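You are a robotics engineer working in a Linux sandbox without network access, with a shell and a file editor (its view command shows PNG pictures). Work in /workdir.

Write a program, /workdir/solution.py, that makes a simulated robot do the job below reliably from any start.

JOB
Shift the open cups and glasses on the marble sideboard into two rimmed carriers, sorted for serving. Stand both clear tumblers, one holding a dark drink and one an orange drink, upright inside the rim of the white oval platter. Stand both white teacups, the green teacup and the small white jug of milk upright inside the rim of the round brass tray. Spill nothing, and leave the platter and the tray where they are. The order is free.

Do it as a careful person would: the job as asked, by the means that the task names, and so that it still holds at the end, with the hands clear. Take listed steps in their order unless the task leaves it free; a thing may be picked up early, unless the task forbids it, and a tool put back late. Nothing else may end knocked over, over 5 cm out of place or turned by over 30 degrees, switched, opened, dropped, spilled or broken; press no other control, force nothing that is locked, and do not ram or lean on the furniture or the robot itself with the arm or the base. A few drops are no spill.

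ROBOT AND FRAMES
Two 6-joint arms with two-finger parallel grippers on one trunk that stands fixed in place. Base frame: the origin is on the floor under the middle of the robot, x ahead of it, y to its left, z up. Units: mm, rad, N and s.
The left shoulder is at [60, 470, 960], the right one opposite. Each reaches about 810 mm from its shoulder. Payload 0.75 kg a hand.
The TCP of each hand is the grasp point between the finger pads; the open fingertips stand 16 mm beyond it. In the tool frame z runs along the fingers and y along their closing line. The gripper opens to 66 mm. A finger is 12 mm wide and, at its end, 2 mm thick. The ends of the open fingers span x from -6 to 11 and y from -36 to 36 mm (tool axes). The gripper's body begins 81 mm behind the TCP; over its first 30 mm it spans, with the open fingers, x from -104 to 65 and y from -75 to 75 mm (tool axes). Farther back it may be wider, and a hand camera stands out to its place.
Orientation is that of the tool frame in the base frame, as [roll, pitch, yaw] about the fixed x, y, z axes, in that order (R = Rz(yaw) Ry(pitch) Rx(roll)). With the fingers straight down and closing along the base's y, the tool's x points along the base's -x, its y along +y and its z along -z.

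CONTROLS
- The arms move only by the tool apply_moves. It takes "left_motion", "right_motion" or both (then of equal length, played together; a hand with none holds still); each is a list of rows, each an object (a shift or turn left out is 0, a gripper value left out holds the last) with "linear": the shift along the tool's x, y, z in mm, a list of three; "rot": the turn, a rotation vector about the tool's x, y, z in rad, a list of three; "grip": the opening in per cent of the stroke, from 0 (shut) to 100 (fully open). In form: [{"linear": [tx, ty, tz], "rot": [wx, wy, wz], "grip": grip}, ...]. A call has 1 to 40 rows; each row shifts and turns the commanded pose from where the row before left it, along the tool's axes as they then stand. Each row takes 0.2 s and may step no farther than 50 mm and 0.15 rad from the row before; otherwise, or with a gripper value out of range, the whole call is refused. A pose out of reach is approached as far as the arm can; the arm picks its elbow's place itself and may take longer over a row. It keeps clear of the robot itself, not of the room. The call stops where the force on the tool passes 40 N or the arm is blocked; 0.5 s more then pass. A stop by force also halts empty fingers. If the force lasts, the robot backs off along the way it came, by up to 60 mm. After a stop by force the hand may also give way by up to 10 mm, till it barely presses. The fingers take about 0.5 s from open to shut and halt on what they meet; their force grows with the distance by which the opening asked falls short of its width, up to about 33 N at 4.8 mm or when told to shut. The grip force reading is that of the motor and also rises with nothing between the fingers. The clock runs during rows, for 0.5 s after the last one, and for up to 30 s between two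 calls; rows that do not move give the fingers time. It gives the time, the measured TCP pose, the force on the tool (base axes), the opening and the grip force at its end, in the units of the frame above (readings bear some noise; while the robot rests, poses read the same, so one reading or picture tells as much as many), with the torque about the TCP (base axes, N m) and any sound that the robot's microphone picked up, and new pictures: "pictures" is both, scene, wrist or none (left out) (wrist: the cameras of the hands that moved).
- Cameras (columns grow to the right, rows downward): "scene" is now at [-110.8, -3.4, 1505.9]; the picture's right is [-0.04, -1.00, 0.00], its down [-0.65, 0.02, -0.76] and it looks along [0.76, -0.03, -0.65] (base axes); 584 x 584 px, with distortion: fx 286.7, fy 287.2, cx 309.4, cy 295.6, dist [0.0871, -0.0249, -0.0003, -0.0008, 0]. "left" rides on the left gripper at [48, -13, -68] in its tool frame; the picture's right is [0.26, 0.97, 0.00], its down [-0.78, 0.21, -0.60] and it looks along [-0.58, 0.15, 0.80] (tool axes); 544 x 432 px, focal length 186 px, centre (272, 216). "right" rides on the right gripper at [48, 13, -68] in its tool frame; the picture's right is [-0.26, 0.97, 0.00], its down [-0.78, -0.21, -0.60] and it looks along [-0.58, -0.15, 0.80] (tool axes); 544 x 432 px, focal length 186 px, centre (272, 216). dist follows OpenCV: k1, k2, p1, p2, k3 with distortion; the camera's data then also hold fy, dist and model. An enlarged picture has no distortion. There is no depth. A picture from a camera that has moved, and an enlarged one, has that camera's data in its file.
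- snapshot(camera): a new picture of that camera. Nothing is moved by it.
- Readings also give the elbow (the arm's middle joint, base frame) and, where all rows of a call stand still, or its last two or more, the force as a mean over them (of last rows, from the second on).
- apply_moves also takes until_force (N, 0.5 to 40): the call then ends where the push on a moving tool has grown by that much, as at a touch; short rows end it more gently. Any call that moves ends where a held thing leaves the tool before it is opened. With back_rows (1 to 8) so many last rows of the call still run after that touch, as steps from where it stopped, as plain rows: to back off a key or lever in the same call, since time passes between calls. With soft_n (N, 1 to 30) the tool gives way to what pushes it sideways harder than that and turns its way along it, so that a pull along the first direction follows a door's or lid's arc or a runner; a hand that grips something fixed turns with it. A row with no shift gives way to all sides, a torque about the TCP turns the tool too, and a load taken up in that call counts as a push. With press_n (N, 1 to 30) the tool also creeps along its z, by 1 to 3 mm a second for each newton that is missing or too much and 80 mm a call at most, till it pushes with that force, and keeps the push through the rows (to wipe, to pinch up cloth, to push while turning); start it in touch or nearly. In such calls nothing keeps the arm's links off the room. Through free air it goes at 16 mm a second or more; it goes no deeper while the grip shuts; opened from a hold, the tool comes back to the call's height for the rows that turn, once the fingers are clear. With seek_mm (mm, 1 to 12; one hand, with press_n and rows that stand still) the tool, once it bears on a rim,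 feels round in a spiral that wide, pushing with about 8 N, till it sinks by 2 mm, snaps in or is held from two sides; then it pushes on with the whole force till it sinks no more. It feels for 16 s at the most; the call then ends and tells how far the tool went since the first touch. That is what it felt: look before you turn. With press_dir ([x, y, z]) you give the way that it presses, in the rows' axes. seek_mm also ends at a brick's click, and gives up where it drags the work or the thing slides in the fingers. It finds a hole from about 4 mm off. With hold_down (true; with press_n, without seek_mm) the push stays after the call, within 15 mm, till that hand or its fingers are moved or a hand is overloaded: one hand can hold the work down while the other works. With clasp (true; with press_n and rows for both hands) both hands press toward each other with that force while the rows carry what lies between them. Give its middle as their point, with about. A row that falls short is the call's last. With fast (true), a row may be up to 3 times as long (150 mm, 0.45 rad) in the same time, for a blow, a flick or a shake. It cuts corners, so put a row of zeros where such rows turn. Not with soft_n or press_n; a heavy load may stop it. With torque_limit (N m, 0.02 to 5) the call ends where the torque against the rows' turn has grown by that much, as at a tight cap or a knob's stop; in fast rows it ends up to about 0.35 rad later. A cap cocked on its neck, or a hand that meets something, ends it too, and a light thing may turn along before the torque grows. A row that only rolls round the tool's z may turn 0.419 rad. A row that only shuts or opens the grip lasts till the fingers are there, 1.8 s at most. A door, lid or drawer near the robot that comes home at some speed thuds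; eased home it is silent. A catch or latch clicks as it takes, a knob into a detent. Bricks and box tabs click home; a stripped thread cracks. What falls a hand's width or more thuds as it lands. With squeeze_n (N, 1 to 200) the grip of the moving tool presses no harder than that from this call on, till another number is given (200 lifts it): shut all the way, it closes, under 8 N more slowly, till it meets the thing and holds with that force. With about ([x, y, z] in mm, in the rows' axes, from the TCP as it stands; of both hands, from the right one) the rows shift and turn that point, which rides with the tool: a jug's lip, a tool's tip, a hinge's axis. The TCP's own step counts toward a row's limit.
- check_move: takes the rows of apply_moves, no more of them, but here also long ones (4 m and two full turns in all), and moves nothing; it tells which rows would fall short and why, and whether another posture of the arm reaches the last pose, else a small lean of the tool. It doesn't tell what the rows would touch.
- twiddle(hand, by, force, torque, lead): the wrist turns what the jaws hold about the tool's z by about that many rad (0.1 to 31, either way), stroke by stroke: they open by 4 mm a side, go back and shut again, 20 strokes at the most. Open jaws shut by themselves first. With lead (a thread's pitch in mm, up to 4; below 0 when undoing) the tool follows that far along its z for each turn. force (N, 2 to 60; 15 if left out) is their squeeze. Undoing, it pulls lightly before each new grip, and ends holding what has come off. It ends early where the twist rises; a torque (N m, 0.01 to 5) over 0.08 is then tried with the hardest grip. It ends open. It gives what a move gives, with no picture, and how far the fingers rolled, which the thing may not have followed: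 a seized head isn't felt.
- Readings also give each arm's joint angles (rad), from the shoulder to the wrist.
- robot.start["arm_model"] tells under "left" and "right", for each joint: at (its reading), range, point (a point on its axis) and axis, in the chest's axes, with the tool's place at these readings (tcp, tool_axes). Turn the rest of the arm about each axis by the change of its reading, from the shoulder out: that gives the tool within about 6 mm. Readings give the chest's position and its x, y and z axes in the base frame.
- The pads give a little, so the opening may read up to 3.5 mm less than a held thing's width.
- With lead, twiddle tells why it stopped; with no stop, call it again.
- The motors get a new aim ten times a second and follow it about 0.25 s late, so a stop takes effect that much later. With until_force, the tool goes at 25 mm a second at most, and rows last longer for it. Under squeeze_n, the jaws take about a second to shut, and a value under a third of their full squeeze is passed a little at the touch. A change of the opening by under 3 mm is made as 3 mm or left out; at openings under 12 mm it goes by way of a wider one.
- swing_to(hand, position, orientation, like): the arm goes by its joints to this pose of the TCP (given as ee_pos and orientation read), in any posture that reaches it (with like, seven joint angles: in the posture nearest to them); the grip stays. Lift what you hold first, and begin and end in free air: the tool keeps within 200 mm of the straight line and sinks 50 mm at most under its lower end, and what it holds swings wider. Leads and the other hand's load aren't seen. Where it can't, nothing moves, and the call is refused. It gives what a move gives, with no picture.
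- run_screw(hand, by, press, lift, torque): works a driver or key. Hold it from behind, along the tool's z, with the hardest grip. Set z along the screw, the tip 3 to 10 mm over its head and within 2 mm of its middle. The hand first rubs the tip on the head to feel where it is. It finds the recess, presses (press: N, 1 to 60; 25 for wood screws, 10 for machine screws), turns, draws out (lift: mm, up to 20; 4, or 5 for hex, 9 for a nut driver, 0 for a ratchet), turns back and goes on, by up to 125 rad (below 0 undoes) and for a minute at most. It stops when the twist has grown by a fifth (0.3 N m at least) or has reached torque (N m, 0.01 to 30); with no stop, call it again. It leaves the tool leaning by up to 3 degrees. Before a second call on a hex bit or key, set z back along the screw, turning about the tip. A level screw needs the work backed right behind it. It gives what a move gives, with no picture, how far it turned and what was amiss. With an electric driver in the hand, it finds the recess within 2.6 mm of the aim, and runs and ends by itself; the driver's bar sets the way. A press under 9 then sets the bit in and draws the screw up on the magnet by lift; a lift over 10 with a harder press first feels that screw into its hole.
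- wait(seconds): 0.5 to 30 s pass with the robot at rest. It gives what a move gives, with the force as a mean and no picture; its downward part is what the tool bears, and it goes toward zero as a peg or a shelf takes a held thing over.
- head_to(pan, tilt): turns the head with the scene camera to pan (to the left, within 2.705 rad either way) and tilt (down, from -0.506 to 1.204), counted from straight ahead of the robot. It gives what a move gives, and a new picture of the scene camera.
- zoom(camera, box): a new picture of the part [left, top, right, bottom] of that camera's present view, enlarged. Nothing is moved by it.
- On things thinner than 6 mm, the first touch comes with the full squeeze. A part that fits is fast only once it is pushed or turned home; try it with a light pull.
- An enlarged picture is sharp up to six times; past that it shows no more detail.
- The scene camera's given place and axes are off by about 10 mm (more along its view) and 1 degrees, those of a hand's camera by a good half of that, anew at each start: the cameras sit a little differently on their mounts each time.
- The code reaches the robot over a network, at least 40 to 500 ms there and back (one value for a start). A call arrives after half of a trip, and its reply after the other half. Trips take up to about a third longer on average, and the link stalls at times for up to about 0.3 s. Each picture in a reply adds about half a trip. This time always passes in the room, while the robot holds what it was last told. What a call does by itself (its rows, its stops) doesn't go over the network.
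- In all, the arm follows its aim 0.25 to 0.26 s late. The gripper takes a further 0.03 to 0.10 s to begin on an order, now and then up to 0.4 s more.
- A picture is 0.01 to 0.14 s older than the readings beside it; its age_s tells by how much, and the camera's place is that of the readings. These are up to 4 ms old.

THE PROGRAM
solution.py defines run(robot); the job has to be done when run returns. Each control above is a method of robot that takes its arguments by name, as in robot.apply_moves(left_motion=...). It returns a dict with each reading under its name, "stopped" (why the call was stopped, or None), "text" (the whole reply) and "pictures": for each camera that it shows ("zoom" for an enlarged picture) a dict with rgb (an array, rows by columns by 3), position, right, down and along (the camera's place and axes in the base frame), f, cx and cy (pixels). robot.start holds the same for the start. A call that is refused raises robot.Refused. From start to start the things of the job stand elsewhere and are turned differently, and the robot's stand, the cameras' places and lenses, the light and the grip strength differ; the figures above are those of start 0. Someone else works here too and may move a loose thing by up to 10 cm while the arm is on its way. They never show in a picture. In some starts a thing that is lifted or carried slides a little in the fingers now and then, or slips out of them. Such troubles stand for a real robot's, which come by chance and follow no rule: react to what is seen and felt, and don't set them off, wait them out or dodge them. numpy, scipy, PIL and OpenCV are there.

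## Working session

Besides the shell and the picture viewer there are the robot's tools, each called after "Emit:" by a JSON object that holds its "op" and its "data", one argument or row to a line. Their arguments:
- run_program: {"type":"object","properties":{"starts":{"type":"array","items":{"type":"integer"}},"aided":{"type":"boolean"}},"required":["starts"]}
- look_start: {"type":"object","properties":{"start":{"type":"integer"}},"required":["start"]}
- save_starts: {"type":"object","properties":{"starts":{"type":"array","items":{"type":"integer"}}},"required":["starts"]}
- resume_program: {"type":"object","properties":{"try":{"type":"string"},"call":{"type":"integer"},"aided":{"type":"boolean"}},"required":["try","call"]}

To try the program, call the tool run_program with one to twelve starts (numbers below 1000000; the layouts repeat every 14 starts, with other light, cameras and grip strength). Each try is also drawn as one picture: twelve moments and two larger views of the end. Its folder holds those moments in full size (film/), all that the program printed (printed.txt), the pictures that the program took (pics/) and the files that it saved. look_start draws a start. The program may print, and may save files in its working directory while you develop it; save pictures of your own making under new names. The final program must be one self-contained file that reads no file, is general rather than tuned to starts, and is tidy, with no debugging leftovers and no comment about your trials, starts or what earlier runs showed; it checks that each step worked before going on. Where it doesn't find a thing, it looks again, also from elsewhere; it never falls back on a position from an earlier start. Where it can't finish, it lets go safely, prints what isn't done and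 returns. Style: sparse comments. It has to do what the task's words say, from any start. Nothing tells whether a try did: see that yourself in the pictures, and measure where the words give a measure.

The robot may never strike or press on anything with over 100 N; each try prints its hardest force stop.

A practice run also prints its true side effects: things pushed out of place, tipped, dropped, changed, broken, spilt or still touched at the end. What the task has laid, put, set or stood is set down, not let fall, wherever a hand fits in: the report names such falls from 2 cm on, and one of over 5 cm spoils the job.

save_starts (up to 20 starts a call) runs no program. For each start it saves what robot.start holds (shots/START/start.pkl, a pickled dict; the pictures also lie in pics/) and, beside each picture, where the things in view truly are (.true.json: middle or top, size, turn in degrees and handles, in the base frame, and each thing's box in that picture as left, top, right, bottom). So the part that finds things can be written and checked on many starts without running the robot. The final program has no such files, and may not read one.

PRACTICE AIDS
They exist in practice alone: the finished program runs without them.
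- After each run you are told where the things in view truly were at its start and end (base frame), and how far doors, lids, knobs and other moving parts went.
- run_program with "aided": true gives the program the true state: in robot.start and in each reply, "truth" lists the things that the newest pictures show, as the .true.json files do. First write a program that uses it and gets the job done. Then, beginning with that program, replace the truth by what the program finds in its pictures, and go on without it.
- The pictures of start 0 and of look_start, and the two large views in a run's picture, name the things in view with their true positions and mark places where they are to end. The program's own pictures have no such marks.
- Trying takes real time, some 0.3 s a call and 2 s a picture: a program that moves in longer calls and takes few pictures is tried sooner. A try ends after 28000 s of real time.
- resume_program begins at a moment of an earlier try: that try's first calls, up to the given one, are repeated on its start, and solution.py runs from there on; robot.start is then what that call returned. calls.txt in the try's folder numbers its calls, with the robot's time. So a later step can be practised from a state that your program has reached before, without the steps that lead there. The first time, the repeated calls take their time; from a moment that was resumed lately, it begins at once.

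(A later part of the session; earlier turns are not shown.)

```bash
cd /workdir && ls && cat build.sh && cat src/a_head.py && cat src/b_vision.py
```

```text
__pycache__
base.py
build.sh
bundle.pkl
bundle.py
cupS.pkl
dev.py
e1.py
e2.py
e3.py
e4.py
fingerfit.py
fric.pkl
jugS.pkl
kin.py
lay.py
mont.py
pics
plot.py
runs
shapefit.py
shots
show_layouts.py
solution.py
src
start0
vt.py
x1.py
x2.py
#!/bin/bash
cat "$@" > solution.py && python3 -m py_compile solution.py && wc -l solution.py
"""Shift two tumblers onto the platter, and three teacups and the milk jug onto the brass tray.

All vessels are wider than the gripper, so each is pinched by its wall at the rim. Edge models of
the vessels and carriers are fitted to enlarged pictures: the head camera maps the sideboard and
guides the setting down, the hand camera guides the grasp and shows how the vessel hangs.
"""
from copy import copy

import cv2
import numpy as np
from scipy.interpolate import CubicSpline, PchipInterpolator
from scipy.ndimage import distance_transform_edt, map_coordinates, maximum_filter
from scipy.spatial.transform import Rotation

TOP = 930.0
STROKE = 66.0
UP = np.array([0.0, 0.0, 1.0])
DEG = np.pi / 180


def unit(v):
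    return v / np.maximum(np.linalg.norm(v, axis=-1, keepdims=True), 1e-9)


def turn(rotvec):
    return Rotation.from_rotvec(rotvec).as_matrix()


def rotvec(R):
    return Rotation.from_matrix(R).as_rotvec()


def about(axis, angle):
    """Rotation matrices about a coordinate axis, for one angle or an array of them."""
    c, s = np.cos(angle), np.sin(angle)
    R = np.zeros(np.shape(angle) + (3, 3))
    i, j = (axis + 1) % 3, (axis + 2) % 3
    R[..., axis, axis] = 1
    R[..., i, i] = R[..., j, j] = c
    R[..., j, i], R[..., i, j] = s, -s
    return R


def wrap(angle):
    return (angle + np.pi) % (2 * np.pi) - np.pi


def heading(R):
    return np.arctan2(R[1, 0], R[0, 0])


def lean(R):
    return np.arccos(np.clip(R[2, 2], -1, 1))


def polar(r, angle, z=0.0):
    return np.stack(np.broadcast_arrays(r * np.cos(angle), r * np.sin(angle), z), -1)


# ---------------------------------------------------------------- shapes

def distance_field(inside):
    body = inside(*np.mgrid[0:330.0, -30:600.0])
    return (distance_transform_edt(~body) - distance_transform_edt(body)).astype(np.float32)


def look_up(field, r, z):
    return field[r.clip(0, len(field) - 1).astype(int), (z + 30.5).clip(0, field.shape[1] - 1).astype(int)]


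class Solid:
    """A body turned about z, given by (height, radius) pairs from its foot up."""

    def __init__(self, name, wall):
        z, r = np.array(wall, float).T
        self.name, self.wall = name, PchipInterpolator(z, r)
        self.height, self.radius, self.foot = z[-1], r.max(), r[0]
        self.field = distance_field(lambda r, z: (z <= self.height) & (r <= self.wall(z.clip(0, self.height))))

    def distance(self, P):
        return look_up(self.field, np.hypot(P[..., 0], P[..., 1]), P[..., 2])

    def depth(self, P, eye):
        """How deep each sight line from the eye through P runs into the body, and where along it."""
        z = np.linspace(0, self.height, 40)
        t = (z - P[:, 2:]) / (eye[2] - P[:, 2:] + 1e-6)
        xy = P[:, None, :2] + t[..., None] * (eye[:2] - P[:, None, :2])
        return self.wall(z) - np.hypot(xy[..., 0], xy[..., 1]), t


class Vessel(Solid):
    """It has a rounded lip, perhaps a spout towards -x and a handle towards +x."""

    def __init__(self, name, wall, lip, pinch, spout=(0, 0), handle=None, inner=()):
        super().__init__(name, wall)
        self.spout, self.inner, self.handle = spout, inner, None
        self.lip_r, self.lip_z, self.lip_half = lip
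        self.pinch_depth, self.pinch_lean = pinch
        z, a = np.linspace(0, self.height, 5)[:, None], np.arange(12) * np.pi / 6
        self.skin = polar(self.wall(z), a, z).reshape(-1, 3)
        if handle:
            knots, self.handle_half = handle
            u, z = np.array(knots, float).T
            self.handle = CubicSpline(np.linspace(0, 1, len(u)), np.c_[u, 0 * u, z])
            self.loop = self.handle(np.linspace(0.2, 0.8, 4))
            self.skin = np.r_[self.skin, self.loop + [self.handle_half, 0, 0]]

    def distance(self, P):
        body = super().distance(P)
        if self.handle is None:
            return body
        return np.minimum(body, np.linalg.norm(P[..., None, :] - self.loop, axis=-1).min(-1) - self.handle_half - 2)

    def lip(self, a):
        bulge = np.exp(-(wrap(a - np.pi) / 0.5) ** 2)
        return polar(self.lip_r + self.spout[0] * bulge, a, self.lip_z + self.spout[1] * bulge)

    def hidden(self, P, eye, margin):
        depth, t = self.depth(P, eye)
        return ((t > 0) & (t < 1) & (depth > margin)).any(1)

    def lip_edges(self, eye):
        a = np.arange(0, 2 * np.pi, 4.5 / self.lip_r)
        P, T = self.lip(a), unit(self.lip(a + 0.01) - self.lip(a - 0.01))
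        n = unit(np.cross(T, P - eye))
        n = np.r_[n, -n]
        keep = n[:, 2] > (-2 if self.inner else -0.3)
        return (np.r_[P, P] + self.lip_half * n)[keep], np.r_[T, T][keep]

    def wall_edges(self, eye):
        facing, far = np.arctan2(eye[1], eye[0]), np.hypot(eye[0], eye[1]) + 1e-6
        z = np.arange(1, self.height - (16 if self.spout[0] else 4), 0.1)
        r, slope = self.wall(z), self.wall(z, 1)
        cos = (r + slope * (eye[2] - z)) / far
        z, r, slope, cos = (v[np.abs(cos) < 1] for v in (z, r, slope, cos))
        a = facing + np.linspace(-1.3, 1.3, int(self.foot * 0.7))
        P, T = [polar(self.foot, a, 0.5)], [polar(1, a + np.pi / 2)]
        for side in (-1, 1) if len(z) else ():
            a = facing + side * np.arccos(cos)
            Q = polar(r, a, z)
            along = np.r_[0, np.linalg.norm(np.diff(Q, axis=0), axis=1).cumsum()]
            pick = np.unique(along // 3.5, return_index=True)[1]
            P.append(Q[pick])
            T.append(unit(np.cross(polar(1, a, -slope), Q - eye))[pick])
        P, T = np.concatenate(P), np.concatenate(T)
        keep = ~self.hidden(P, eye, 0.5)
        return P[keep], T[keep]

    def drink_edges(self, eye):
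        r, low, high = self.inner
        facing, cos = np.arctan2(eye[1], eye[0]), min(1, r / np.hypot(eye[0], eye[1]))
        z = np.arange(low, high, 4.0)
        P = np.concatenate([polar(r, facing + side * np.arccos(cos), z) for side in (-1, 1)])
        return P, np.tile(UP, (len(P), 1))

    def handle_edges(self, eye):
        t = np.linspace(0, 1, int(self.handle(0.5)[0] / 3))
        C, T = self.handle(t), unit(self.handle(t, 1))
        n = self.handle_half * unit(np.cross(T, C - eye))
        P, T = np.r_[C + n, C - n], np.r_[T, T]
        keep = ~self.hidden(P, eye, -1) & (np.hypot(P[:, 0], P[:, 1]) > self.wall(P[:, 2]) + 3)
        return P[keep], T[keep]

    def edges(self, eye, handle=True):
        parts = [self.lip_edges(eye), self.wall_edges(eye)]
        if self.inner:
            parts.append(self.drink_edges(eye))
        if self.handle is not None and handle:
            parts.append(self.handle_edges(eye))
        return tuple(np.concatenate(v) for v in zip(*parts))


class Carrier:
    """An oval dish; flat is the share of its width that its level floor takes up."""

    def __init__(self, name, axes, height, floor, flat):
        self.name, self.axes, self.height, self.floor, self.flat = name, np.array(axes), height, floor, flat
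        r_rim = min(axes)
        self.field = distance_field(
            lambda r, z: (r <= r_rim + 1) & (z <= np.interp(r, [flat * r_rim, r_rim], [floor, height])))

    def share(self, P):
        return np.linalg.norm(P[..., :2] / self.axes, axis=-1)

    def distance(self, P):
        return look_up(self.field, self.share(P) * self.axes.min(), P[..., 2])

    def edges(self, eye, handle=True):
        a = np.linspace(0, 2 * np.pi, 160, endpoint=False)
        scale = np.r_[self.axes, 1]
        return polar(1, a, self.height - 0.8) * scale, unit(polar(1, a + np.pi / 2) * scale)


CUP = Vessel('teacup',
             [(0, 21.7), (4, 21.5), (7, 24.4), (12, 29), (20, 34.7), (30, 39.4), (45, 41.6), (62, 43.3)],
             (41.9, 61, 1.1), (18, 5 * DEG),
             handle=([(43, 48.5), (54.8, 52.9), (63.5, 44), (61.5, 32.3), (49.2, 24), (36.9, 19.5)], 4.4))
JUG = Vessel('milk jug',
             [(0, 26.8), (4, 29), (10, 30.8), (20, 34.1), (32, 37.2), (45, 36.5), (60, 32.9), (75, 30.1),
              (86, 29.4), (99, 30.4)],
             (28.9, 98.2, 1.1), (18, 3 * DEG), spout=(5, 1),
             handle=([(24, 84.5), (41.6, 87.4), (63, 80.9), (72, 61.9), (63.9, 44.3), (52, 32.8),
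                      (36.3, 25.6)], 5.4))
TUMBLER = Vessel('tumbler', [(0, 34.9), (4, 35.2), (92, 39.7)], (38.7, 91.1, 1.2), (22, 3 * DEG),
                 inner=(33.3, 14, 36))
TRAY = Carrier('brass tray', (164.0, 164.0), 25, 3, 0.85)
PLATTER = Carrier('platter', (179.5, 123.8), 27.7, 6, 0.53)
WIDE_URN = Solid('wide urn', [(0, 56), (14, 54), (30, 22), (80, 16), (92, 50), (115, 88), (140, 99), (236, 100),
                              (245, 150), (280, 173), (340, 179), (400, 155), (460, 95), (480, 20)])
TALL_URN = Solid('tall urn', [(0, 53), (14, 51), (30, 22), (85, 15), (97, 45), (120, 76), (145, 86), (246, 88),
                              (255, 115), (290, 138), (350, 146), (420, 137), (480, 98), (510, 20)])


# ---------------------------------------------------------------- pictures

class View:
    """An undistorted picture with its camera and a map of its oriented edges."""

    def __init__(self, picture, eye=None, axes=None):
        self.rgb = picture['rgb']
        self.eye = np.array(picture['position'], float) if eye is None else eye
        self.axes = camera_axes(picture) if axes is None else axes
        self.f, self.centre = picture['f'], np.array([picture['cx'], picture['cy']]) - 0.5
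        self.free = np.ones(self.rgb.shape[:2], np.uint8)
        self.log = np.log(self.rgb.astype(np.float32) + 25)
        self.field, self.floor = edge_field(self.log, 1.2)

    def project(self, P):
        d = (P - self.eye) @ self.axes
        return self.centre + self.f * d[..., :2] / np.maximum(d[..., 2:], 1.0)

    def scale(self, p):
        return self.f / max((p - self.eye) @ self.axes[:, 2], 20.0)

    def shows(self, uv):
        return self.sample(self.free, uv, 0) > 0

    @staticmethod
    def sample(image, uv, order=1):
        return map_coordinates(image, [uv[..., 1], uv[..., 0]], order=order)

    def trace(self, P, T):
        """Pixels and edge normals of model edges, and which of them are in sight."""
        uv = self.project(P)
        t = unit(self.project(P + 0.1 * T) - uv)
        return uv, np.stack([-t[..., 1], t[..., 0]], -1), self.shows(uv)

    def profile(self, uv, normal, offsets):
        """Edge energy across each model edge, less the energy along it."""
        at = uv[:, None] + offsets[:, None] * normal[:, None]
        cos2, sin2 = normal[:, :1] ** 2 - normal[:, 1:] ** 2, 2 * normal[:, :1] * normal[:, 1:]
        a, b, total = (self.sample(channel, at) for channel in self.field)
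        return (4 * (a * cos2 + b * sin2) - 3 * total).clip(0)

    def nearest_edges(self, uv, normal, reach):
        offsets = np.arange(-reach - 1, reach + 1.01, 0.5)
        e = self.profile(uv, normal, offsets)
        before, here, after = e[:, :-2], e[:, 1:-1], e[:, 2:]
        strength = here / (here + self.floor) * ((here >= before) & (here > after))
        rank = strength * here ** 0.1 * np.exp(-(offsets[1:-1] / reach) ** 2)
        i, j = np.arange(len(uv)), rank.argmax(1)
        bend = np.maximum(2 * here - before - after, 1e-12)[i, j]
        shift = np.clip(0.25 * (after - before)[i, j] / bend, -0.25, 0.25)
        return offsets[1:-1][j] + shift, strength[i, j]

    def support(self, P, T, slack=1.5):
        """Edge evidence, from 0 to 1, at each model edge point that is in sight."""
        uv, normal, seen = self.trace(P, T)
        offset, strength = self.nearest_edges(uv[seen], normal[seen], 2 * slack)
        return strength * np.exp(-(offset / slack) ** 4 / 2)

    def colour(self, P):
        uv = self.project(P)
        uv = uv[self.shows(uv)]
        return np.stack([self.sample(self.rgb[..., k], uv, 0) for k in range(3)], -1).astype(float)

    def from_above(self, image, z, low, high, step):
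        """The picture laid on a level plane: rows along x, columns along y."""
        x, y = np.meshgrid(np.arange(low[0], high[0], step), np.arange(low[1], high[1], step), indexing='ij')
        uv = self.project(np.stack([x, y, np.full_like(x, z)], -1)).astype(np.float32)
        return cv2.remap(image, uv[..., 0], uv[..., 1], cv2.INTER_LINEAR, borderMode=cv2.BORDER_REPLICATE), uv


def camera_axes(picture):
    return Rotation.from_matrix(np.array([picture[k] for k in ('right', 'down', 'along')]).T).as_matrix()


def edge_field(image, sigma):
    image = cv2.GaussianBlur(image, (0, 0), sigma)
    gx, gy = cv2.Sobel(image, cv2.CV_32F, 1, 0) / 8, cv2.Sobel(image, cv2.CV_32F, 0, 1) / 8
    xx, yy, xy = (gx * gx).mean(2), (gy * gy).mean(2), (gx * gy).mean(2)
    return (xx - yy, 2 * xy, xx + yy), float(np.clip(4 * np.percentile(xx + yy, 35), 8e-6, 1e-4))


def ring_places(view, axes, z, low, high, scales, count, yaws=(0.0,)):
    """The likeliest places of a level ring of known size, as (score, middle, yaw)."""
    step, pad = max(axes) / 100 + 0.9, max(scales) * max(axes) + 8
    low, high = np.array(low[:2]) - pad, np.array(high[:2]) + pad
    blur = max(0.45 * step * view.scale(np.r_[(low + high) / 2, z]), 0.5)
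    flat, uv = view.from_above(cv2.GaussianBlur(view.log, (0, 0), blur), z, low, high, step)
    (a, b, total), floor = edge_field(flat, 0.7)
    weight = view.shows(uv) / (total + 2 * floor)
    a, b = (cv2.GaussianBlur((v * weight).astype(np.float32), (0, 0), 0.9) for v in (a, b))
    half, t = int(pad / step), np.linspace(0, 2 * np.pi, 720, endpoint=False)
    tries = [(s, yaw) for s in scales for yaw in yaws]
    maps = []
    for s, yaw in tries:
        cell = np.round(polar(s, t) * np.r_[axes, 0] @ about(2, yaw).T / step).astype(int) + half
        normal = np.arctan2(np.sin(t) * axes[0], np.cos(t) * axes[1]) + yaw
        score = 0
        for field, value in ((a, -np.cos(2 * normal)), (b, np.sin(2 * normal))):
            kernel = np.zeros((2 * half + 1,) * 2, np.float32)
            np.add.at(kernel, (cell[:, 0], cell[:, 1]), value / len(t))
            score = score + cv2.filter2D(field, -1, kernel)
        maps.append(score[half:-half, half:-half])
    best, which = np.max(maps, 0), np.argmax(maps, 0)
    peaks = np.argwhere(best == maximum_filter(best, int(10 / step) * 2 + 1))
    places = []
    for i, j in sorted(peaks, key=lambda ij: -best[tuple(ij)])[:count]:
        s, yaw = tries[which[i, j]]
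        on_plane = np.r_[low + step * (np.array([i, j]) + half), z]
        places.append((float(best[i, j]), view.eye + (on_plane - view.eye) / s, yaw))
    return places


def placed_edges(view, edges, p, R):
    P, T = edges(R.T @ (view.eye - p))
    return P @ R.T + p, T @ R.T


def fit_pose(view, edges, p, R, spread, reaches, pivot=0.0, upright=None):
    """Draw model edges onto the picture's edges. spread: how far each of six freedoms may stray."""
    stiff = 1 / np.asarray(spread, float) ** 2
    start, start_R = p + pivot * R[:, 2], R if upright is None else upright
    for reach in reaches:
        middle = p + pivot * R[:, 2]
        reach = max(reach * view.scale(middle), 1.5)
        P, T = placed_edges(view, edges, p, R)
        uv, normal, seen = view.trace(P, T)
        if seen.sum() < 12:
            break
        P, uv, normal = P[seen], uv[seen], normal[seen]
        offset, strength = view.nearest_edges(uv, normal, reach)
        g = np.stack([((view.project(P + 0.01 * e) - uv) * normal).sum(1) / 0.01 for e in np.eye(3)], 1)
        J = np.c_[g, np.cross(P - middle, g)]
        strayed = np.r_[middle - start, rotvec(R @ start_R.T)]
        step = np.zeros(6)
        for _ in range(4):
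            w = strength / (1 + ((offset - J @ step) / (0.4 * reach)) ** 2) ** 2 / (0.7 * reach) ** 2
            step = np.linalg.solve(J.T @ (J * w[:, None]) + np.diag(stiff), J.T @ (w * offset) - stiff * strayed)
        R = turn(step[3:]) @ R
        p = middle + step[:3] - pivot * R[:, 2]
    return p, R


def handle_votes(view, shape, p, R, yaws):
    """For each heading, how well the picture bears out a handle (and spout) there; 0 where it is hidden."""
    votes = []
    slack = max(1.5, 1.2 * view.scale(p))
    for yaw in yaws:
        Q = R @ about(2, yaw - heading(R))
        vote = (view.support(*placed_edges(view, shape.handle_edges, p, Q), slack) - 0.3).sum()
        if shape.spout[0]:
            vote += 0.5 * view.support(*placed_edges(view, shape.lip_edges, p, Q), slack).sum()
        votes.append(vote)
    return np.array(votes)
```

```bash
cd /workdir && cat src/c_arm.py && cat src/d_hand.py
```

```text
# ---------------------------------------------------------------- arms

FINGER_BALLS = [(2, 1.5, 11, 6), (1.5, 4.5, 0, 8.5), (0, 8, -14, 12), (0, 12, -30, 16), (12, 15, -52, 18),
                (-12, 15, -52, 18), (0, 14, -70, 22)]
HAND_BALLS = ([(x, y, -90, 19) for x in (-14, 14) for y in (-60, -30, 0, 30, 60)]
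              + [(0, 0, -120, 34), (0, 0, -160, 33), (0, 0, -200, 38), (55, 0, -76, 24), (-48, 0, -130, 20),
                 (-83, 0, -119, 31)])


class Trouble(Exception):
    """A step did not go as planned."""


def hand_axes(yaw, tilt):
    """Fingers down and leaning by tilt towards yaw, closing level."""
    return about(2, yaw) @ about(1, np.pi - tilt)


def eased(knots, pace):
    """Evenly timed samples along a polyline, with soft ends. pace: the largest step of each column."""
    knots = np.asarray(knots, float)
    steps = np.diff(knots, axis=0) / pace
    time = np.r_[0, np.cumsum(np.linalg.norm(steps, axis=1) + 1e-6)]
    n = int(np.ceil(time[-1]))
    at = np.r_[0, 0, np.linspace(0, time[-1], n + 1), time[-1], time[-1]]
    path = np.stack([np.interp(at, time, column) for column in knots.T], 1)
    return ((path[:-2] + path[1:-1] + path[2:]) / 3)[1:]


class Arm:
    """One arm, led by poses as they are read. Its aim runs ahead of them by each joint's friction."""

    def __init__(self, robot, side):
        self.robot, self.side, self.sign = robot, side, 1 if side == 'left' else -1
        model = robot.start['arm_model'][side]
        point = np.array(model['point'])
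        self.shoulder = point[1] + robot.start['chest position']
        self.upper, self.fore, self.hand = (np.linalg.norm(b - a) for a, b in (
            (point[1], point[3]), (point[3], point[5]), (point[5], np.array(model['tcp']))))
        self.trim, self.load = np.zeros((2, 6)), 0.0
        self.read(robot.start)
        self.anchor()

    def read(self, reply):
        self.reply = reply
        self.p = np.array(reply[self.side + '_ee_pos'], float)
        self.R = Rotation.from_euler('xyz', reply[self.side + '_orientation']).as_matrix()
        self.opening = reply[self.side + '_opening']

    def anchor(self):
        """Make the commanded pose known by setting it to the present one."""
        self.aim = self.p, self.R
        try:
            self.read(self.robot.swing_to(hand=self.side, position=self.p.tolist(),
                                          orientation=list(self.reply[self.side + '_orientation']),
                                          like=list(self.reply[self.side + '_joint angles'])))
        except self.robot.Refused:
            pass

    def joints(self, p, R):
        x, y, z = np.moveaxis(p - self.hand * R[..., 2] - self.shoulder, -1, 0)
        cos = (x * x + y * y + z * z - self.upper ** 2 - self.fore ** 2) / (2 * self.upper * self.fore)
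        waist, bend = np.arctan2(y, x), np.arccos(np.clip(cos, -1, 1))
        lift = (np.arctan2(np.hypot(x, y), z)
                - np.arctan2(self.fore * np.sin(bend), self.upper + self.fore * np.cos(bend)))
        W = about(1, -lift - bend) @ about(2, -waist) @ R
        return np.stack([waist, lift, bend, np.arctan2(W[..., 1, 2], W[..., 0, 2]),
                         np.arccos(np.clip(W[..., 2, 2], -1, 1)), np.arctan2(W[..., 2, 1], -W[..., 2, 0])], -1)

    def elbow(self, q):
        return self.shoulder + polar(self.upper * np.sin(q[..., 1]), q[..., 0], self.upper * np.cos(q[..., 1]))

    def pose(self, q):
        F = about(2, q[..., 0]) @ about(1, q[..., 1] + q[..., 2])
        R = F @ about(2, q[..., 3]) @ about(1, q[..., 4]) @ about(2, q[..., 5])
        return self.elbow(q) + self.fore * F[..., 2] + self.hand * R[..., 2], R

    @staticmethod
    def leeway(q):
        """How far the joints are, in rad, from a straight arm, a straight wrist and their stops."""
        return np.min([q[..., 2] - 0.3, 2.6 - q[..., 2], q[..., 4] - 0.35, 2.15 - q[..., 4],
                       2.0 - np.abs(q[..., 3]), 2.7 - np.abs(q[..., 5])], 0)

    def balls(self, p, R, opening):
        """Middles and radii of balls that cover fingers, hand and forearm; the finger balls come first."""
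        fingers = [(x, side * (opening / 2 + y), z, r) for side in (-1, 1) for x, y, z, r in FINGER_BALLS]
        hand = np.array(fingers + HAND_BALLS)
        wrist, elbow = p - self.hand * R[..., 2], self.elbow(self.joints(p, R))
        forearm = wrist[..., None, :] + np.array([[0.15], [0.35], [0.6], [0.85]]) * (elbow - wrist)[..., None, :]
        middles = p[..., None, :] + hand[:, :3] @ np.swapaxes(R, -1, -2)
        return np.concatenate([middles, forearm], -2), np.r_[hand[:, 3], 42, 40, 30, 32]

    def lags(self, q):
        """How far each joint rests from its aim after turning up (first row) or down (second row)."""
        p, R = self.pose(q)
        lever = np.linalg.norm((p - 110 * R[:, 2] - self.shoulder)[:2]) / 1000
        lags = np.array([[-0.17, -0.4 + 1.1 * lever, -0.15, -0.22, -0.25, -0.25],
                         [0.17, 0.05 + 4.7 * lever, 1.0, 0.22, 0.4, 0.25]])
        return lags * DEG + self.trim

    def follow(self, P, R, learn=True, **options):
        goals = self.joints(P, R)
        first = q = self.joints(self.p, self.R)
        lag, way, aims = q - self.joints(*self.aim), np.zeros(6), []
        for goal in goals:
            share = 1 - np.exp(-np.abs(goal - q) / (0.25 * DEG))
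            lag = lag + share * (np.where(goal > q, *self.lags(goal)) - lag)
            way += share * (np.sign(goal - q) - way)
            q = goal
            aims.append(self.pose(goal - lag))
        rows = []
        for p, Q in aims:
            shift, twist = p - self.aim[0], rotvec(self.aim[1].T @ Q)
            n = int(max(np.linalg.norm(shift) / 49, np.linalg.norm(twist) / 0.148)) + 1
            for k in range(n):
                axes = self.aim[1] @ turn(twist * k / n)
                rows.append({'linear': (shift @ axes / n).tolist(), 'rot': (twist / n).tolist()})
            self.aim = p, Q
        self.send(rows, **options)
        if learn:
            now = self.joints(self.p, self.R)
            for j in np.flatnonzero((np.abs(way) > 0.9) & (np.abs(now - first) > 0.3 * DEG)):
                k = int(way[j] < 0)
                self.trim[k, j] = np.clip(self.trim[k, j] + 0.6 * (now - q)[j], -DEG, DEG)

    def send(self, rows, grip=None, **options):
        if grip is not None:
            rows[0]['grip'] = float(np.clip(100 * grip / STROKE, 0, 100))
        for k in range(0, len(rows), 40):
            self.read(self.robot.apply_moves(**{self.side + '_motion': rows[k:k + 40]}, **options))
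            if self.reply['stopped']:
                why = self.reply['stopped']
                self.anchor()
                raise Trouble(f'the {self.side} arm was stopped: {why}')

    def move(self, p, R, speed=20.0, **options):
        """A straight move; speed in mm a row."""
        path = eased([np.r_[self.p, 0, 0, 0], np.r_[p, rotvec(R @ self.R.T)]], speed * np.r_[1, 1, 1, [0.004] * 3])
        self.follow(path[:, :3], turn(path[:, 3:]) @ self.R, **options)

    def settle(self, p, R, speed=12.0, within=2.0, **options):
        self.move(p, R, speed, **options)
        for _ in range(3):
            if np.linalg.norm(self.p - p) < within:
                break
            self.move(p, R, speed)

    def grip(self, width):
        self.send([{}], grip=width)


# ---------------------------------------------------------------- hand cameras

def finger_outline(opening, side):
    """The three straight edges that outline a fingertip in the hand camera: start, way and length."""
    y = side * opening / 2
    return ((np.array([7.0, y + side * 2.3, 16.2]), np.array([0.2, side * 0.44, -1]), 25),
            (np.array([7.0, y, 16.2]), np.array([-1.0, 0, 0]), 9.6),
            (np.array([-2.6, y, 16.2]), np.array([-0.35, side * 0.1, -1]), 45))


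class HandCamera:
    """Finds its own place on the hand from the open fingertips, and masks the fingers."""

    def __init__(self, arm):
        self.arm, picture = arm, arm.robot.start['pictures'][arm.side]
        self.given = arm.R.T @ (np.array(picture['position']) - arm.p)
        self.eye, self.axes = self.given, arm.R.T @ camera_axes(picture)
        self.backdrop, self.samples = picture['rgb'].mean(2), 0

    def calibrate(self, picture):
        self.backdrop = np.maximum(self.backdrop, picture['rgb'].mean(2))
        self.samples += 1
        grey, view = cv2.GaussianBlur(self.backdrop, (0, 0), 0.7), View(picture, self.given, self.axes)
        P, T = [], []
        for side in (-1, 1):
            for (start, way, length), sense in zip(finger_outline(STROKE, side), (1, -1, -1)):
                P.append(start + np.outer(np.linspace(1.2, length - 1, 12), way))
                T.append(np.tile(side * sense * way, (12, 1)))
        P, T, shift = np.concatenate(P), np.concatenate(T), np.zeros(3)
        for step, n, gap, most in ((1.2, 12, 1.5, 50), (0.25, 8, 0.8, 150)):
            shifts = shift + step * np.mgrid[-n:n + 1, -n:n + 1, -n:n + 1].reshape(3, -1).T
            uv, normal, _ = view.trace(P + shifts[:, None], T)
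            contrast = view.sample(grey, uv - gap * normal) - view.sample(grey, uv + gap * normal)
            shift = shifts[np.minimum(contrast, most).mean(1).argmax()]
        self.eye = self.given - shift

    def view(self, picture):
        arm = self.arm
        view = View(picture, arm.p + arm.R @ self.eye, arm.R @ self.axes)
        for side in (-1, 1):
            (a, a_way, _), _, (b, b_way, _) = finger_outline(arm.opening, side)
            uv = view.project(arm.p + np.array([a + 30 * a_way, a, b, b + 30 * b_way]) @ arm.R.T)
            uv[[0, 3]] = uv[[1, 2]] + 3000 * unit(uv[[0, 3]] - uv[[1, 2]])
            cv2.fillPoly(view.free, [uv.round().astype(np.int32)], 0)
        view.free = cv2.erode(view.free, np.ones((9, 9), np.uint8))
        return view

    def look(self):
        picture = self.arm.robot.snapshot(camera=self.arm.side)['pictures'][self.arm.side]
        if self.arm.opening > STROKE - 1 and self.samples < 2:
            self.calibrate(picture)
        return self.view(picture)


def evidence(view, shape, p, R):
    """How well the picture bears out the lip and the wall of a vessel, each from 0 to 1."""
    slack = max(1.5, 0.9 * view.scale(p + shape.lip_z * R[:, 2]))
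    found = [view.support(*placed_edges(view, edges, p, R), slack) for edges in (shape.lip_edges, shape.wall_edges)]
    return np.array([votes.sum() / max(len(votes), 12) for votes in found])


def refine(view, shape, p, R, shift, tilt, reaches=(4, 3, 2, 1.5, 1), upright=None):
    spread = [shift] * 3 + [tilt, tilt, 1e-3 if shape.handle is None else 0.1]
    return fit_pose(view, shape.edges, p, R, spread, reaches, shape.lip_z, upright)


def search(view, shape, p, R, span):
    """The best fit of a vessel within span of a guess, allowing for a leaning hand: score, p, R."""
    lip, guesses = p + shape.lip_z * R[:, 2], []
    for tilt in [np.zeros(3), *polar(4.5 * DEG, np.arange(6) * np.pi / 3)]:
        Q, leant = turn(tilt) @ R, copy(view)
        leant.eye, leant.axes = Q.T @ (view.eye - lip), Q.T @ view.axes
        scales = np.linalg.norm(leant.eye) / (np.linalg.norm(leant.eye) + np.arange(-24, 25, 8))
        for score, place, _ in ring_places(leant, (shape.lip_r,) * 2, 0, (-span, -span), (span, span), scales, 2):
            guesses.append((score, lip + Q @ (place - shape.lip_z * UP), Q))
    fits = [refine(view, shape, q, Q, 20, 4 * DEG, upright=R)
            for _, q, Q in sorted(guesses, key=lambda guess: -guess[0])[:7]]
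    return max(((evidence(view, shape, *fit) @ [0.65, 0.35], *fit) for fit in fits), key=lambda found: found[0])
```

```bash
cd /workdir && cat x1.py src/x1.py 2>/dev/null; cat x2.py src/x2.py 2>/dev/null; cat vt.py; cat lay.py; cat dev.py; cat mont.py
```

```text
import pickle
np.set_printoptions(precision=1,suppress=True,linewidth=200)
def project_raw(c,P):
    d=(P-c['position'])@camera_axes(c);xy=d[...,:2]/d[...,2:];r2=(xy**2).sum(-1,keepdims=True)
    k1,k2=c.get('dist',(0,0))[:2]
    return np.array([c['cx'],c['cy']])+c['f']*xy*(1+k1*r2+k2*r2*r2)
def zoom_on(robot,c,p,half):
    uv=project_raw(c,np.array(p,float));h=max(half*c['f']/((p-np.array(c['position']))@c['along']),48)
    n=c['rgb'].shape[0];uv=np.clip(uv,h,n-h)
    return robot.zoom(camera='scene',box=[int(v) for v in np.r_[uv-h,uv+h]])['pictures']['zoom']
def park(arm,log):
    d=arm.p-arm.shoulder;a=np.arctan2(d[1],d[0]);yaw=heading(arm.R@about(1,np.pi))
    knots=[[np.hypot(*d[:2]),a,arm.p[2],yaw],[175,a,1140,a],[175,arm.sign*60*DEG,1140,arm.sign*60*DEG]]
    r,a,z,yaw=eased(knots,[35,.12,35,.12]).T
    arm.follow(polar(r,a,z)+arm.shoulder*[1,1,0],hand_axes(yaw,0.),pictures='wrist')
    print(arm.side,arm.p,arm.reply['clock'],arm.trim/DEG)
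def run(robot):
    log=[]
    arms=[Arm(robot,s) for s in('left','right')]
    for a in arms: park(a,log)
    for pan,ys in((0,(0,)),(.5,(330,620)),(-.5,(-330,-600))):
        c=robot.head_to(pan=pan,tilt=.72)['pictures']['scene']
        for y in ys: zoom_on(robot,c,np.array([480.,y,970]),400 if y==0 else 270)
        if pan: zoom_on(robot,c,np.array([620.,np.sign(pan)*430,1100]),330)
    pickle.dump(robot.start,open('start.pkl','wb'))


import pickle
np.set_printoptions(precision=1,suppress=True,linewidth=200)
class Thing:
    def __init__(s,shape,p,R): s.shape,s.p,s.R=shape,np.array(p,float),R
    def distance(s,P): return s.shape.distance((P-s.p)@s.R)
def pinch(shape,phi,side,tilt,depth,lean_):
    R=turn(polar(lean_,phi+np.pi/2))@hand_axes(phi+side*np.pi/2,tilt)
    z=shape.height-depth/2
    return polar(shape.wall(z)-1.3,phi,z)-R@[2,0,16-depth/2/np.cos(tilt)],R
def things_of(truth):
    T=[]
    for t in truth:
        n=t['name'];y=(t.get('yaw') or 0)*DEG;c=np.array(t.get('centre',t.get('top')),float);c[2]=TOP
        if n=='teacup': T.append(Thing(CUP,c-polar(13,y),about(2,y)))
        elif n=='milk jug': T.append(Thing(JUG,c-polar(20,y),about(2,y)))
        elif n=='tumbler': T.append(Thing(TUMBLER,c,np.eye(3)))
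        elif n=='platter':
            T+=[Thing(PLATTER,c,about(2,y)),Thing(TRAY,c+[-15,300,0],np.eye(3)),Thing(WIDE_URN,c+[115,625,0],np.eye(3)),Thing(TALL_URN,c+[230,-220,0],np.eye(3))]
    return T
def park(arm,az=60):
    d=arm.p-arm.shoulder;a=np.arctan2(d[1],d[0]);yaw=heading(arm.R@about(1,np.pi))
    knots=[[np.hypot(*d[:2]),a,arm.p[2],yaw],[175,a,1140,a],[175,arm.sign*az*DEG,1140,arm.sign*az*DEG]]
    r,a,z,yaw=eased(knots,[35,.12,35,.12]).T
    arm.follow(polar(r,a,z)+arm.shoulder*[1,1,0],hand_axes(yaw,0.))
def run(robot):
    arms={s:Arm(robot,s) for s in('left','right')};cams={}
    for s,a in arms.items():
        a.read(robot.start);cams[s]=HandCamera(a);a.send([{}]);park(a)
    r=robot.head_to(pan=0,tilt=.72);tr=r['truth'];tr=tr['things'] if isinstance(tr,dict) else tr
    for pan in(.5,-.5):
        t=robot.head_to(pan=pan,tilt=.72)['truth'];tr=tr+[x for x in(t['things'] if isinstance(t,dict) else t) if x not in tr and not any(x.get('centre',x.get('top'))==y.get('centre',y.get('top')) for y in tr)]
    T=things_of(tr)
    log=[]
    def tru(th):
        t=robot.snapshot(camera='scene')['truth'];t=t['things'] if isinstance(t,dict) else t
        t=[x for x in t if x['name']==th.shape.name]
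        if not t: return None
        x=min(t,key=lambda x:np.linalg.norm(np.array(x['centre'][:2])-th.p[:2]));return x['centre'],x['tilt'],x['yaw']
    for side,shape,cases in(('right',TUMBLER,((0,22),(25,22),(40,22),(25,32))),('right',CUP,((20,18),(40,18),(50,15))),('left',JUG,((15,18),(35,16)))):
        arm,cam=arms[side],cams[side]
        th=min([t for t in T if t.shape is shape and t.p[1]*arm.sign>0],key=lambda t:t.p[0]);others=[t for t in T if t is not th]
        robot.head_to(pan=.5*arm.sign,tilt=.72);park(arm,0)
        for tilt,depth in cases:
            best=None
            for phi in np.arange(0,360,10)*DEG:
                if shape.handle is not None and (abs(wrap(phi))<55*DEG or(shape is JUG and abs(wrap(phi))>130*DEG)): continue
                for sd in(-1,1):
                    g,G=pinch(shape,phi,sd,tilt*DEG,depth,shape.pinch_lean);p,R=th.p+th.R@g,th.R@G
                    P=np.array([p,p+45*UP-40*R[:,2]]);RR=np.array([R,R]);q=arm.joints(P,RR);c,rad=arm.balls(P,RR,36)
                    cl=min((o.distance(c)-rad).min() for o in others);sc=min(cl,30)-10*abs(q[0,5])-10*abs(q[0,3])
                    if arm.leeway(q).min()>0 and(best is None or sc>best[0]): best=(sc,g,G,p,R,cl)
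            if best is None or best[5]<8: print('skip',shape.name,tilt);continue
            _,g,G,p,R,cl=best
            hov=p+45*UP-40*R[:,2]
            try:
                arm.move(np.r_[hov[:2]-30*R[:2,2],max(hov[2]+20,1070)],R,25,grip=66);arm.move(hov,R)
                sc,q,Q=search(cam.look(),shape,th.p,th.R,35);q0=q
                R=Q@G;arm.settle(q+Q@g+(depth+12)*Q[:,2],R,grip=34)
                v=cam.look();q,Q=refine(v,shape,q,Q,6,2*DEG);e1=evidence(v,shape,q,Q);q1=q
                R=Q@G;arm.settle(q+Q@g,R,8,1.5)
                v=cam.look();q,Q=refine(v,shape,q,Q,4,2*DEG);e2=evidence(v,shape,q,Q)
                print(f'== {shape.name} tilt {tilt} depth {depth} cl {cl:.0f} score {sc:.2f}',(10*e1),(10*e2),'drift',q0-th.p,q1-q0,q-q1,'lean',rotvec(Q@th.R.T)/DEG,'miss',arm.R.T@(arm.p-q-Q@g))
                h,H=arm.R.T@(q-arm.p),arm.R.T@Q;p0,R0=arm.p,arm.R
                def inhand(tag):
                    v=cam.look();q,Q=refine(v,shape,arm.p+arm.R@h,arm.R@H,6,6*DEG,(6,4,3,2,1.5,1))
                    lip=shape.lip_z*UP
                    print('  ',tag,'open',arm.opening,'F',arm.reply[side+'_gripper_force'],'ev',10*evidence(v,shape,q,Q),'lip',R0@(arm.R.T@(q+Q@lip-arm.p)-h-H@lip),'rot',R0@rotvec(arm.R.T@Q@H.T)/DEG,'true',tru(th),'off',arm.p-p0)
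                arm.grip(0);inhand('shut')
                arm.load=1;arm.move(p0+30*UP,R0,8);inhand('up')
                arm.move(p0+30*UP+[-25,-arm.sign*25,0],R0,30);arm.move(p0+30*UP,R0,30);inhand('moved')
                arm.move(p0+8*UP,R0,8);zs=[]
                for k in range(5):
                    z=arm.p[2];arm.aim=(arm.aim[0]-4*UP,arm.aim[1]);arm.send([{'linear':(arm.aim[1].T@(-4*UP)).tolist()}]);zs.append((round(arm.p[2]-p0[2],1),arm.reply[side+'_force'][2]))
                print('   down',zs);arm.grip(30);print('   after',tru(th),arm.p-p0)
                arm.move(arm.p+45*UP,arm.R,10)
            except Trouble as e:
                print(e);arm.grip(30);arm.move(arm.p+60*UP,arm.R,10)
        arm.move(np.r_[arm.p[:2]-40*arm.R[:2,2],1090],arm.R);a=np.arctan2(*(arm.p-arm.shoulder)[1::-1]);arm.move(polar(200,a,1140)+arm.shoulder*[1,1,0],hand_axes(a,0.),25)
exec(open('src/a_head.py').read()+open('src/b_vision.py').read())
from dev import load,save
from lay import layout
import glob,pickle,time
np.set_printoptions(precision=1,suppress=True,linewidth=200)
RUNS=sorted(glob.glob('runs/00[78]_start*'),key=lambda r:int(r.split('start')[1])%14)
def truth(s):
    T=[]
    for (n,c),t in layout(s%14).items():
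        y=(t.get('yaw') or 0)*DEG;c=np.array(c)
        if n=='teacup': T.append((CUP,np.r_[c[:2],TOP]-polar(13,y),y))
        elif n=='milk jug': T.append((JUG,np.r_[c[:2],TOP]-polar(20,y),y))
        elif n=='tumbler': T.append((TUMBLER,np.r_[c[:2],TOP],0))
        elif n=='brass tray' and 'top' in t: T.append((TRAY,np.r_[c[:2],TOP],0))
        elif n=='platter': T.append((PLATTER,np.r_[c[:2],TOP],y))
    return T
def overlay(v,items,s=1):
    im=cv2.resize(v.rgb,None,fx=s,fy=s,interpolation=cv2.INTER_CUBIC)
    for P,col in items:
        for u in v.project(P):
            u=np.round((u+.5)*s-.5).astype(int)
            if 0<=u[0]<im.shape[1] and 0<=u[1]<im.shape[0]: im[u[1]:u[1]+1+(s>1),u[0]:u[0]+1+(s>1)]=col
    return im
def zooms(r): return [load(f) for f in sorted(glob.glob(r+'/pics/*_zoom.png'))]

def moved(v,d):
    w=copy(v);w.eye=v.eye+v.axes@d[:3];w.axes=v.axes@turn(d[3:]);return w
CAM=pickle.load(open('bundle.pkl','rb'))[1]
import json,pickle,numpy as np
def layout(s):
    th={}
    for c in ['scene','left','right']:
        for t in json.load(open(f'shots/{s}/pics/000_{c}.true.json'))['things']:
            th[(t['name'],tuple(t.get('centre',t.get('top'))))]=t
    return th
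if __name__=='__main__':
  for s in range(14):
    o=[]
    for k,t in sorted(layout(s).items()):
        if any(w in k[0] for w in('silk','drawer')): continue
        o.append('%s(%d,%d|%d)'%(k[0].split()[-1][:4],k[1][0],k[1][1],t.get('yaw',0) or 0))
    print(s,' '.join(o))
import numpy as np, json, cv2, glob, pickle
from scipy.spatial.transform import Rotation as Rot
from scipy.ndimage import map_coordinates
np.set_printoptions(precision=2,suppress=True,linewidth=200)
def load(f):
    c=json.load(open(f[:-4]+'.json'))
    for k in ('position','right','down','along','dist'):
        if k in c: c[k]=np.array(c[k],float)
    c['rgb']=cv2.imread(f)[:,:,::-1].copy();return c
def adjust(c,d):
    c=dict(c);R=Rot.from_rotvec(np.radians(d[3:6])).as_matrix()
    c['position']=c['position']+d[:3]
    for k in('right','down','along'): c[k]=R@c[k]
    return c
def proj(c,P):
    d=np.atleast_2d(P)-c['position'];z=d@c['along'];x=d@c['right']/z;y=d@c['down']/z
    if 'dist' in c:
        k1,k2,p1,p2,k3=c['dist'];r2=x*x+y*y;g=1+k1*r2+k2*r2*r2+k3*r2**3
        x,y=x*g+2*p1*x*y+p2*(r2+2*x*x),y*g+p1*(r2+2*y*y)+2*p2*x*y
    return np.stack([c['cx']+c['f']*x,c['cy']+c.get('fy',c['f'])*y],-1)
def ray(c,uv):
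    uv=np.atleast_2d(uv);d=c['along']+np.outer((uv[:,0]-c['cx'])/c['f'],c['right'])+np.outer((uv[:,1]-c['cy'])/c['f'],c['down']);return d
def hit(c,uv,z):
    d=ray(c,uv);return c['position']+d*((z-c['position'][2])/d[:,2])[:,None]
def circ(c,r,z,n=90):
    a=np.linspace(0,2*np.pi,n,endpoint=False);return np.c_[c[0]+r*np.cos(a),c[1]+r*np.sin(a),np.full(n,z)]
def draw(c,curves,s=2,crop=None):
    im=cv2.resize(c['rgb'],None,fx=s,fy=s,interpolation=cv2.INTER_CUBIC)
    for P,col in curves:
        for u,v in proj(c,P):
            if abs(u)<5000 and abs(v)<5000: cv2.circle(im,(int(round((u+.5)*s-.5)),int(round((v+.5)*s-.5))),1,col,-1)
    return im
def save(ims,f,cols=2):
    h=max(i.shape[0] for i in ims);w=max(i.shape[1] for i in ims)
    W=np.zeros((h*((len(ims)+cols-1)//cols),w*cols,3),np.uint8)
    for k,i in enumerate(ims):
        if i.ndim==2: i=np.dstack([i]*3)
        W[h*(k//cols):h*(k//cols)+i.shape[0],w*(k%cols):w*(k%cols)+i.shape[1]]=i
    cv2.imwrite(f,W[:,:,::-1])
import sys
from PIL import Image, ImageDraw
def mont(files,out,cols=3,scale=1.0):
    ims=[Image.open(f).convert('RGB') for f in files]
    w=int(max(i.width for i in ims)*scale);h=int(max(i.height for i in ims)*scale)
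    rows=(len(ims)+cols-1)//cols
    W=Image.new('RGB',(w*cols,h*rows))
    for k,i in enumerate(ims):
        if scale!=1: i=i.resize((int(i.width*scale),int(i.height*scale)),Image.LANCZOS)
        ImageDraw.Draw(i).text((3,3),files[k].split('/')[-1],fill=(255,0,255))
        W.paste(i,(w*(k%cols),h*(k//cols)))
    W.save(out)
if __name__=='__main__':
    mont(sys.argv[4:],sys.argv[1],int(sys.argv[2]),float(sys.argv[3]))
```

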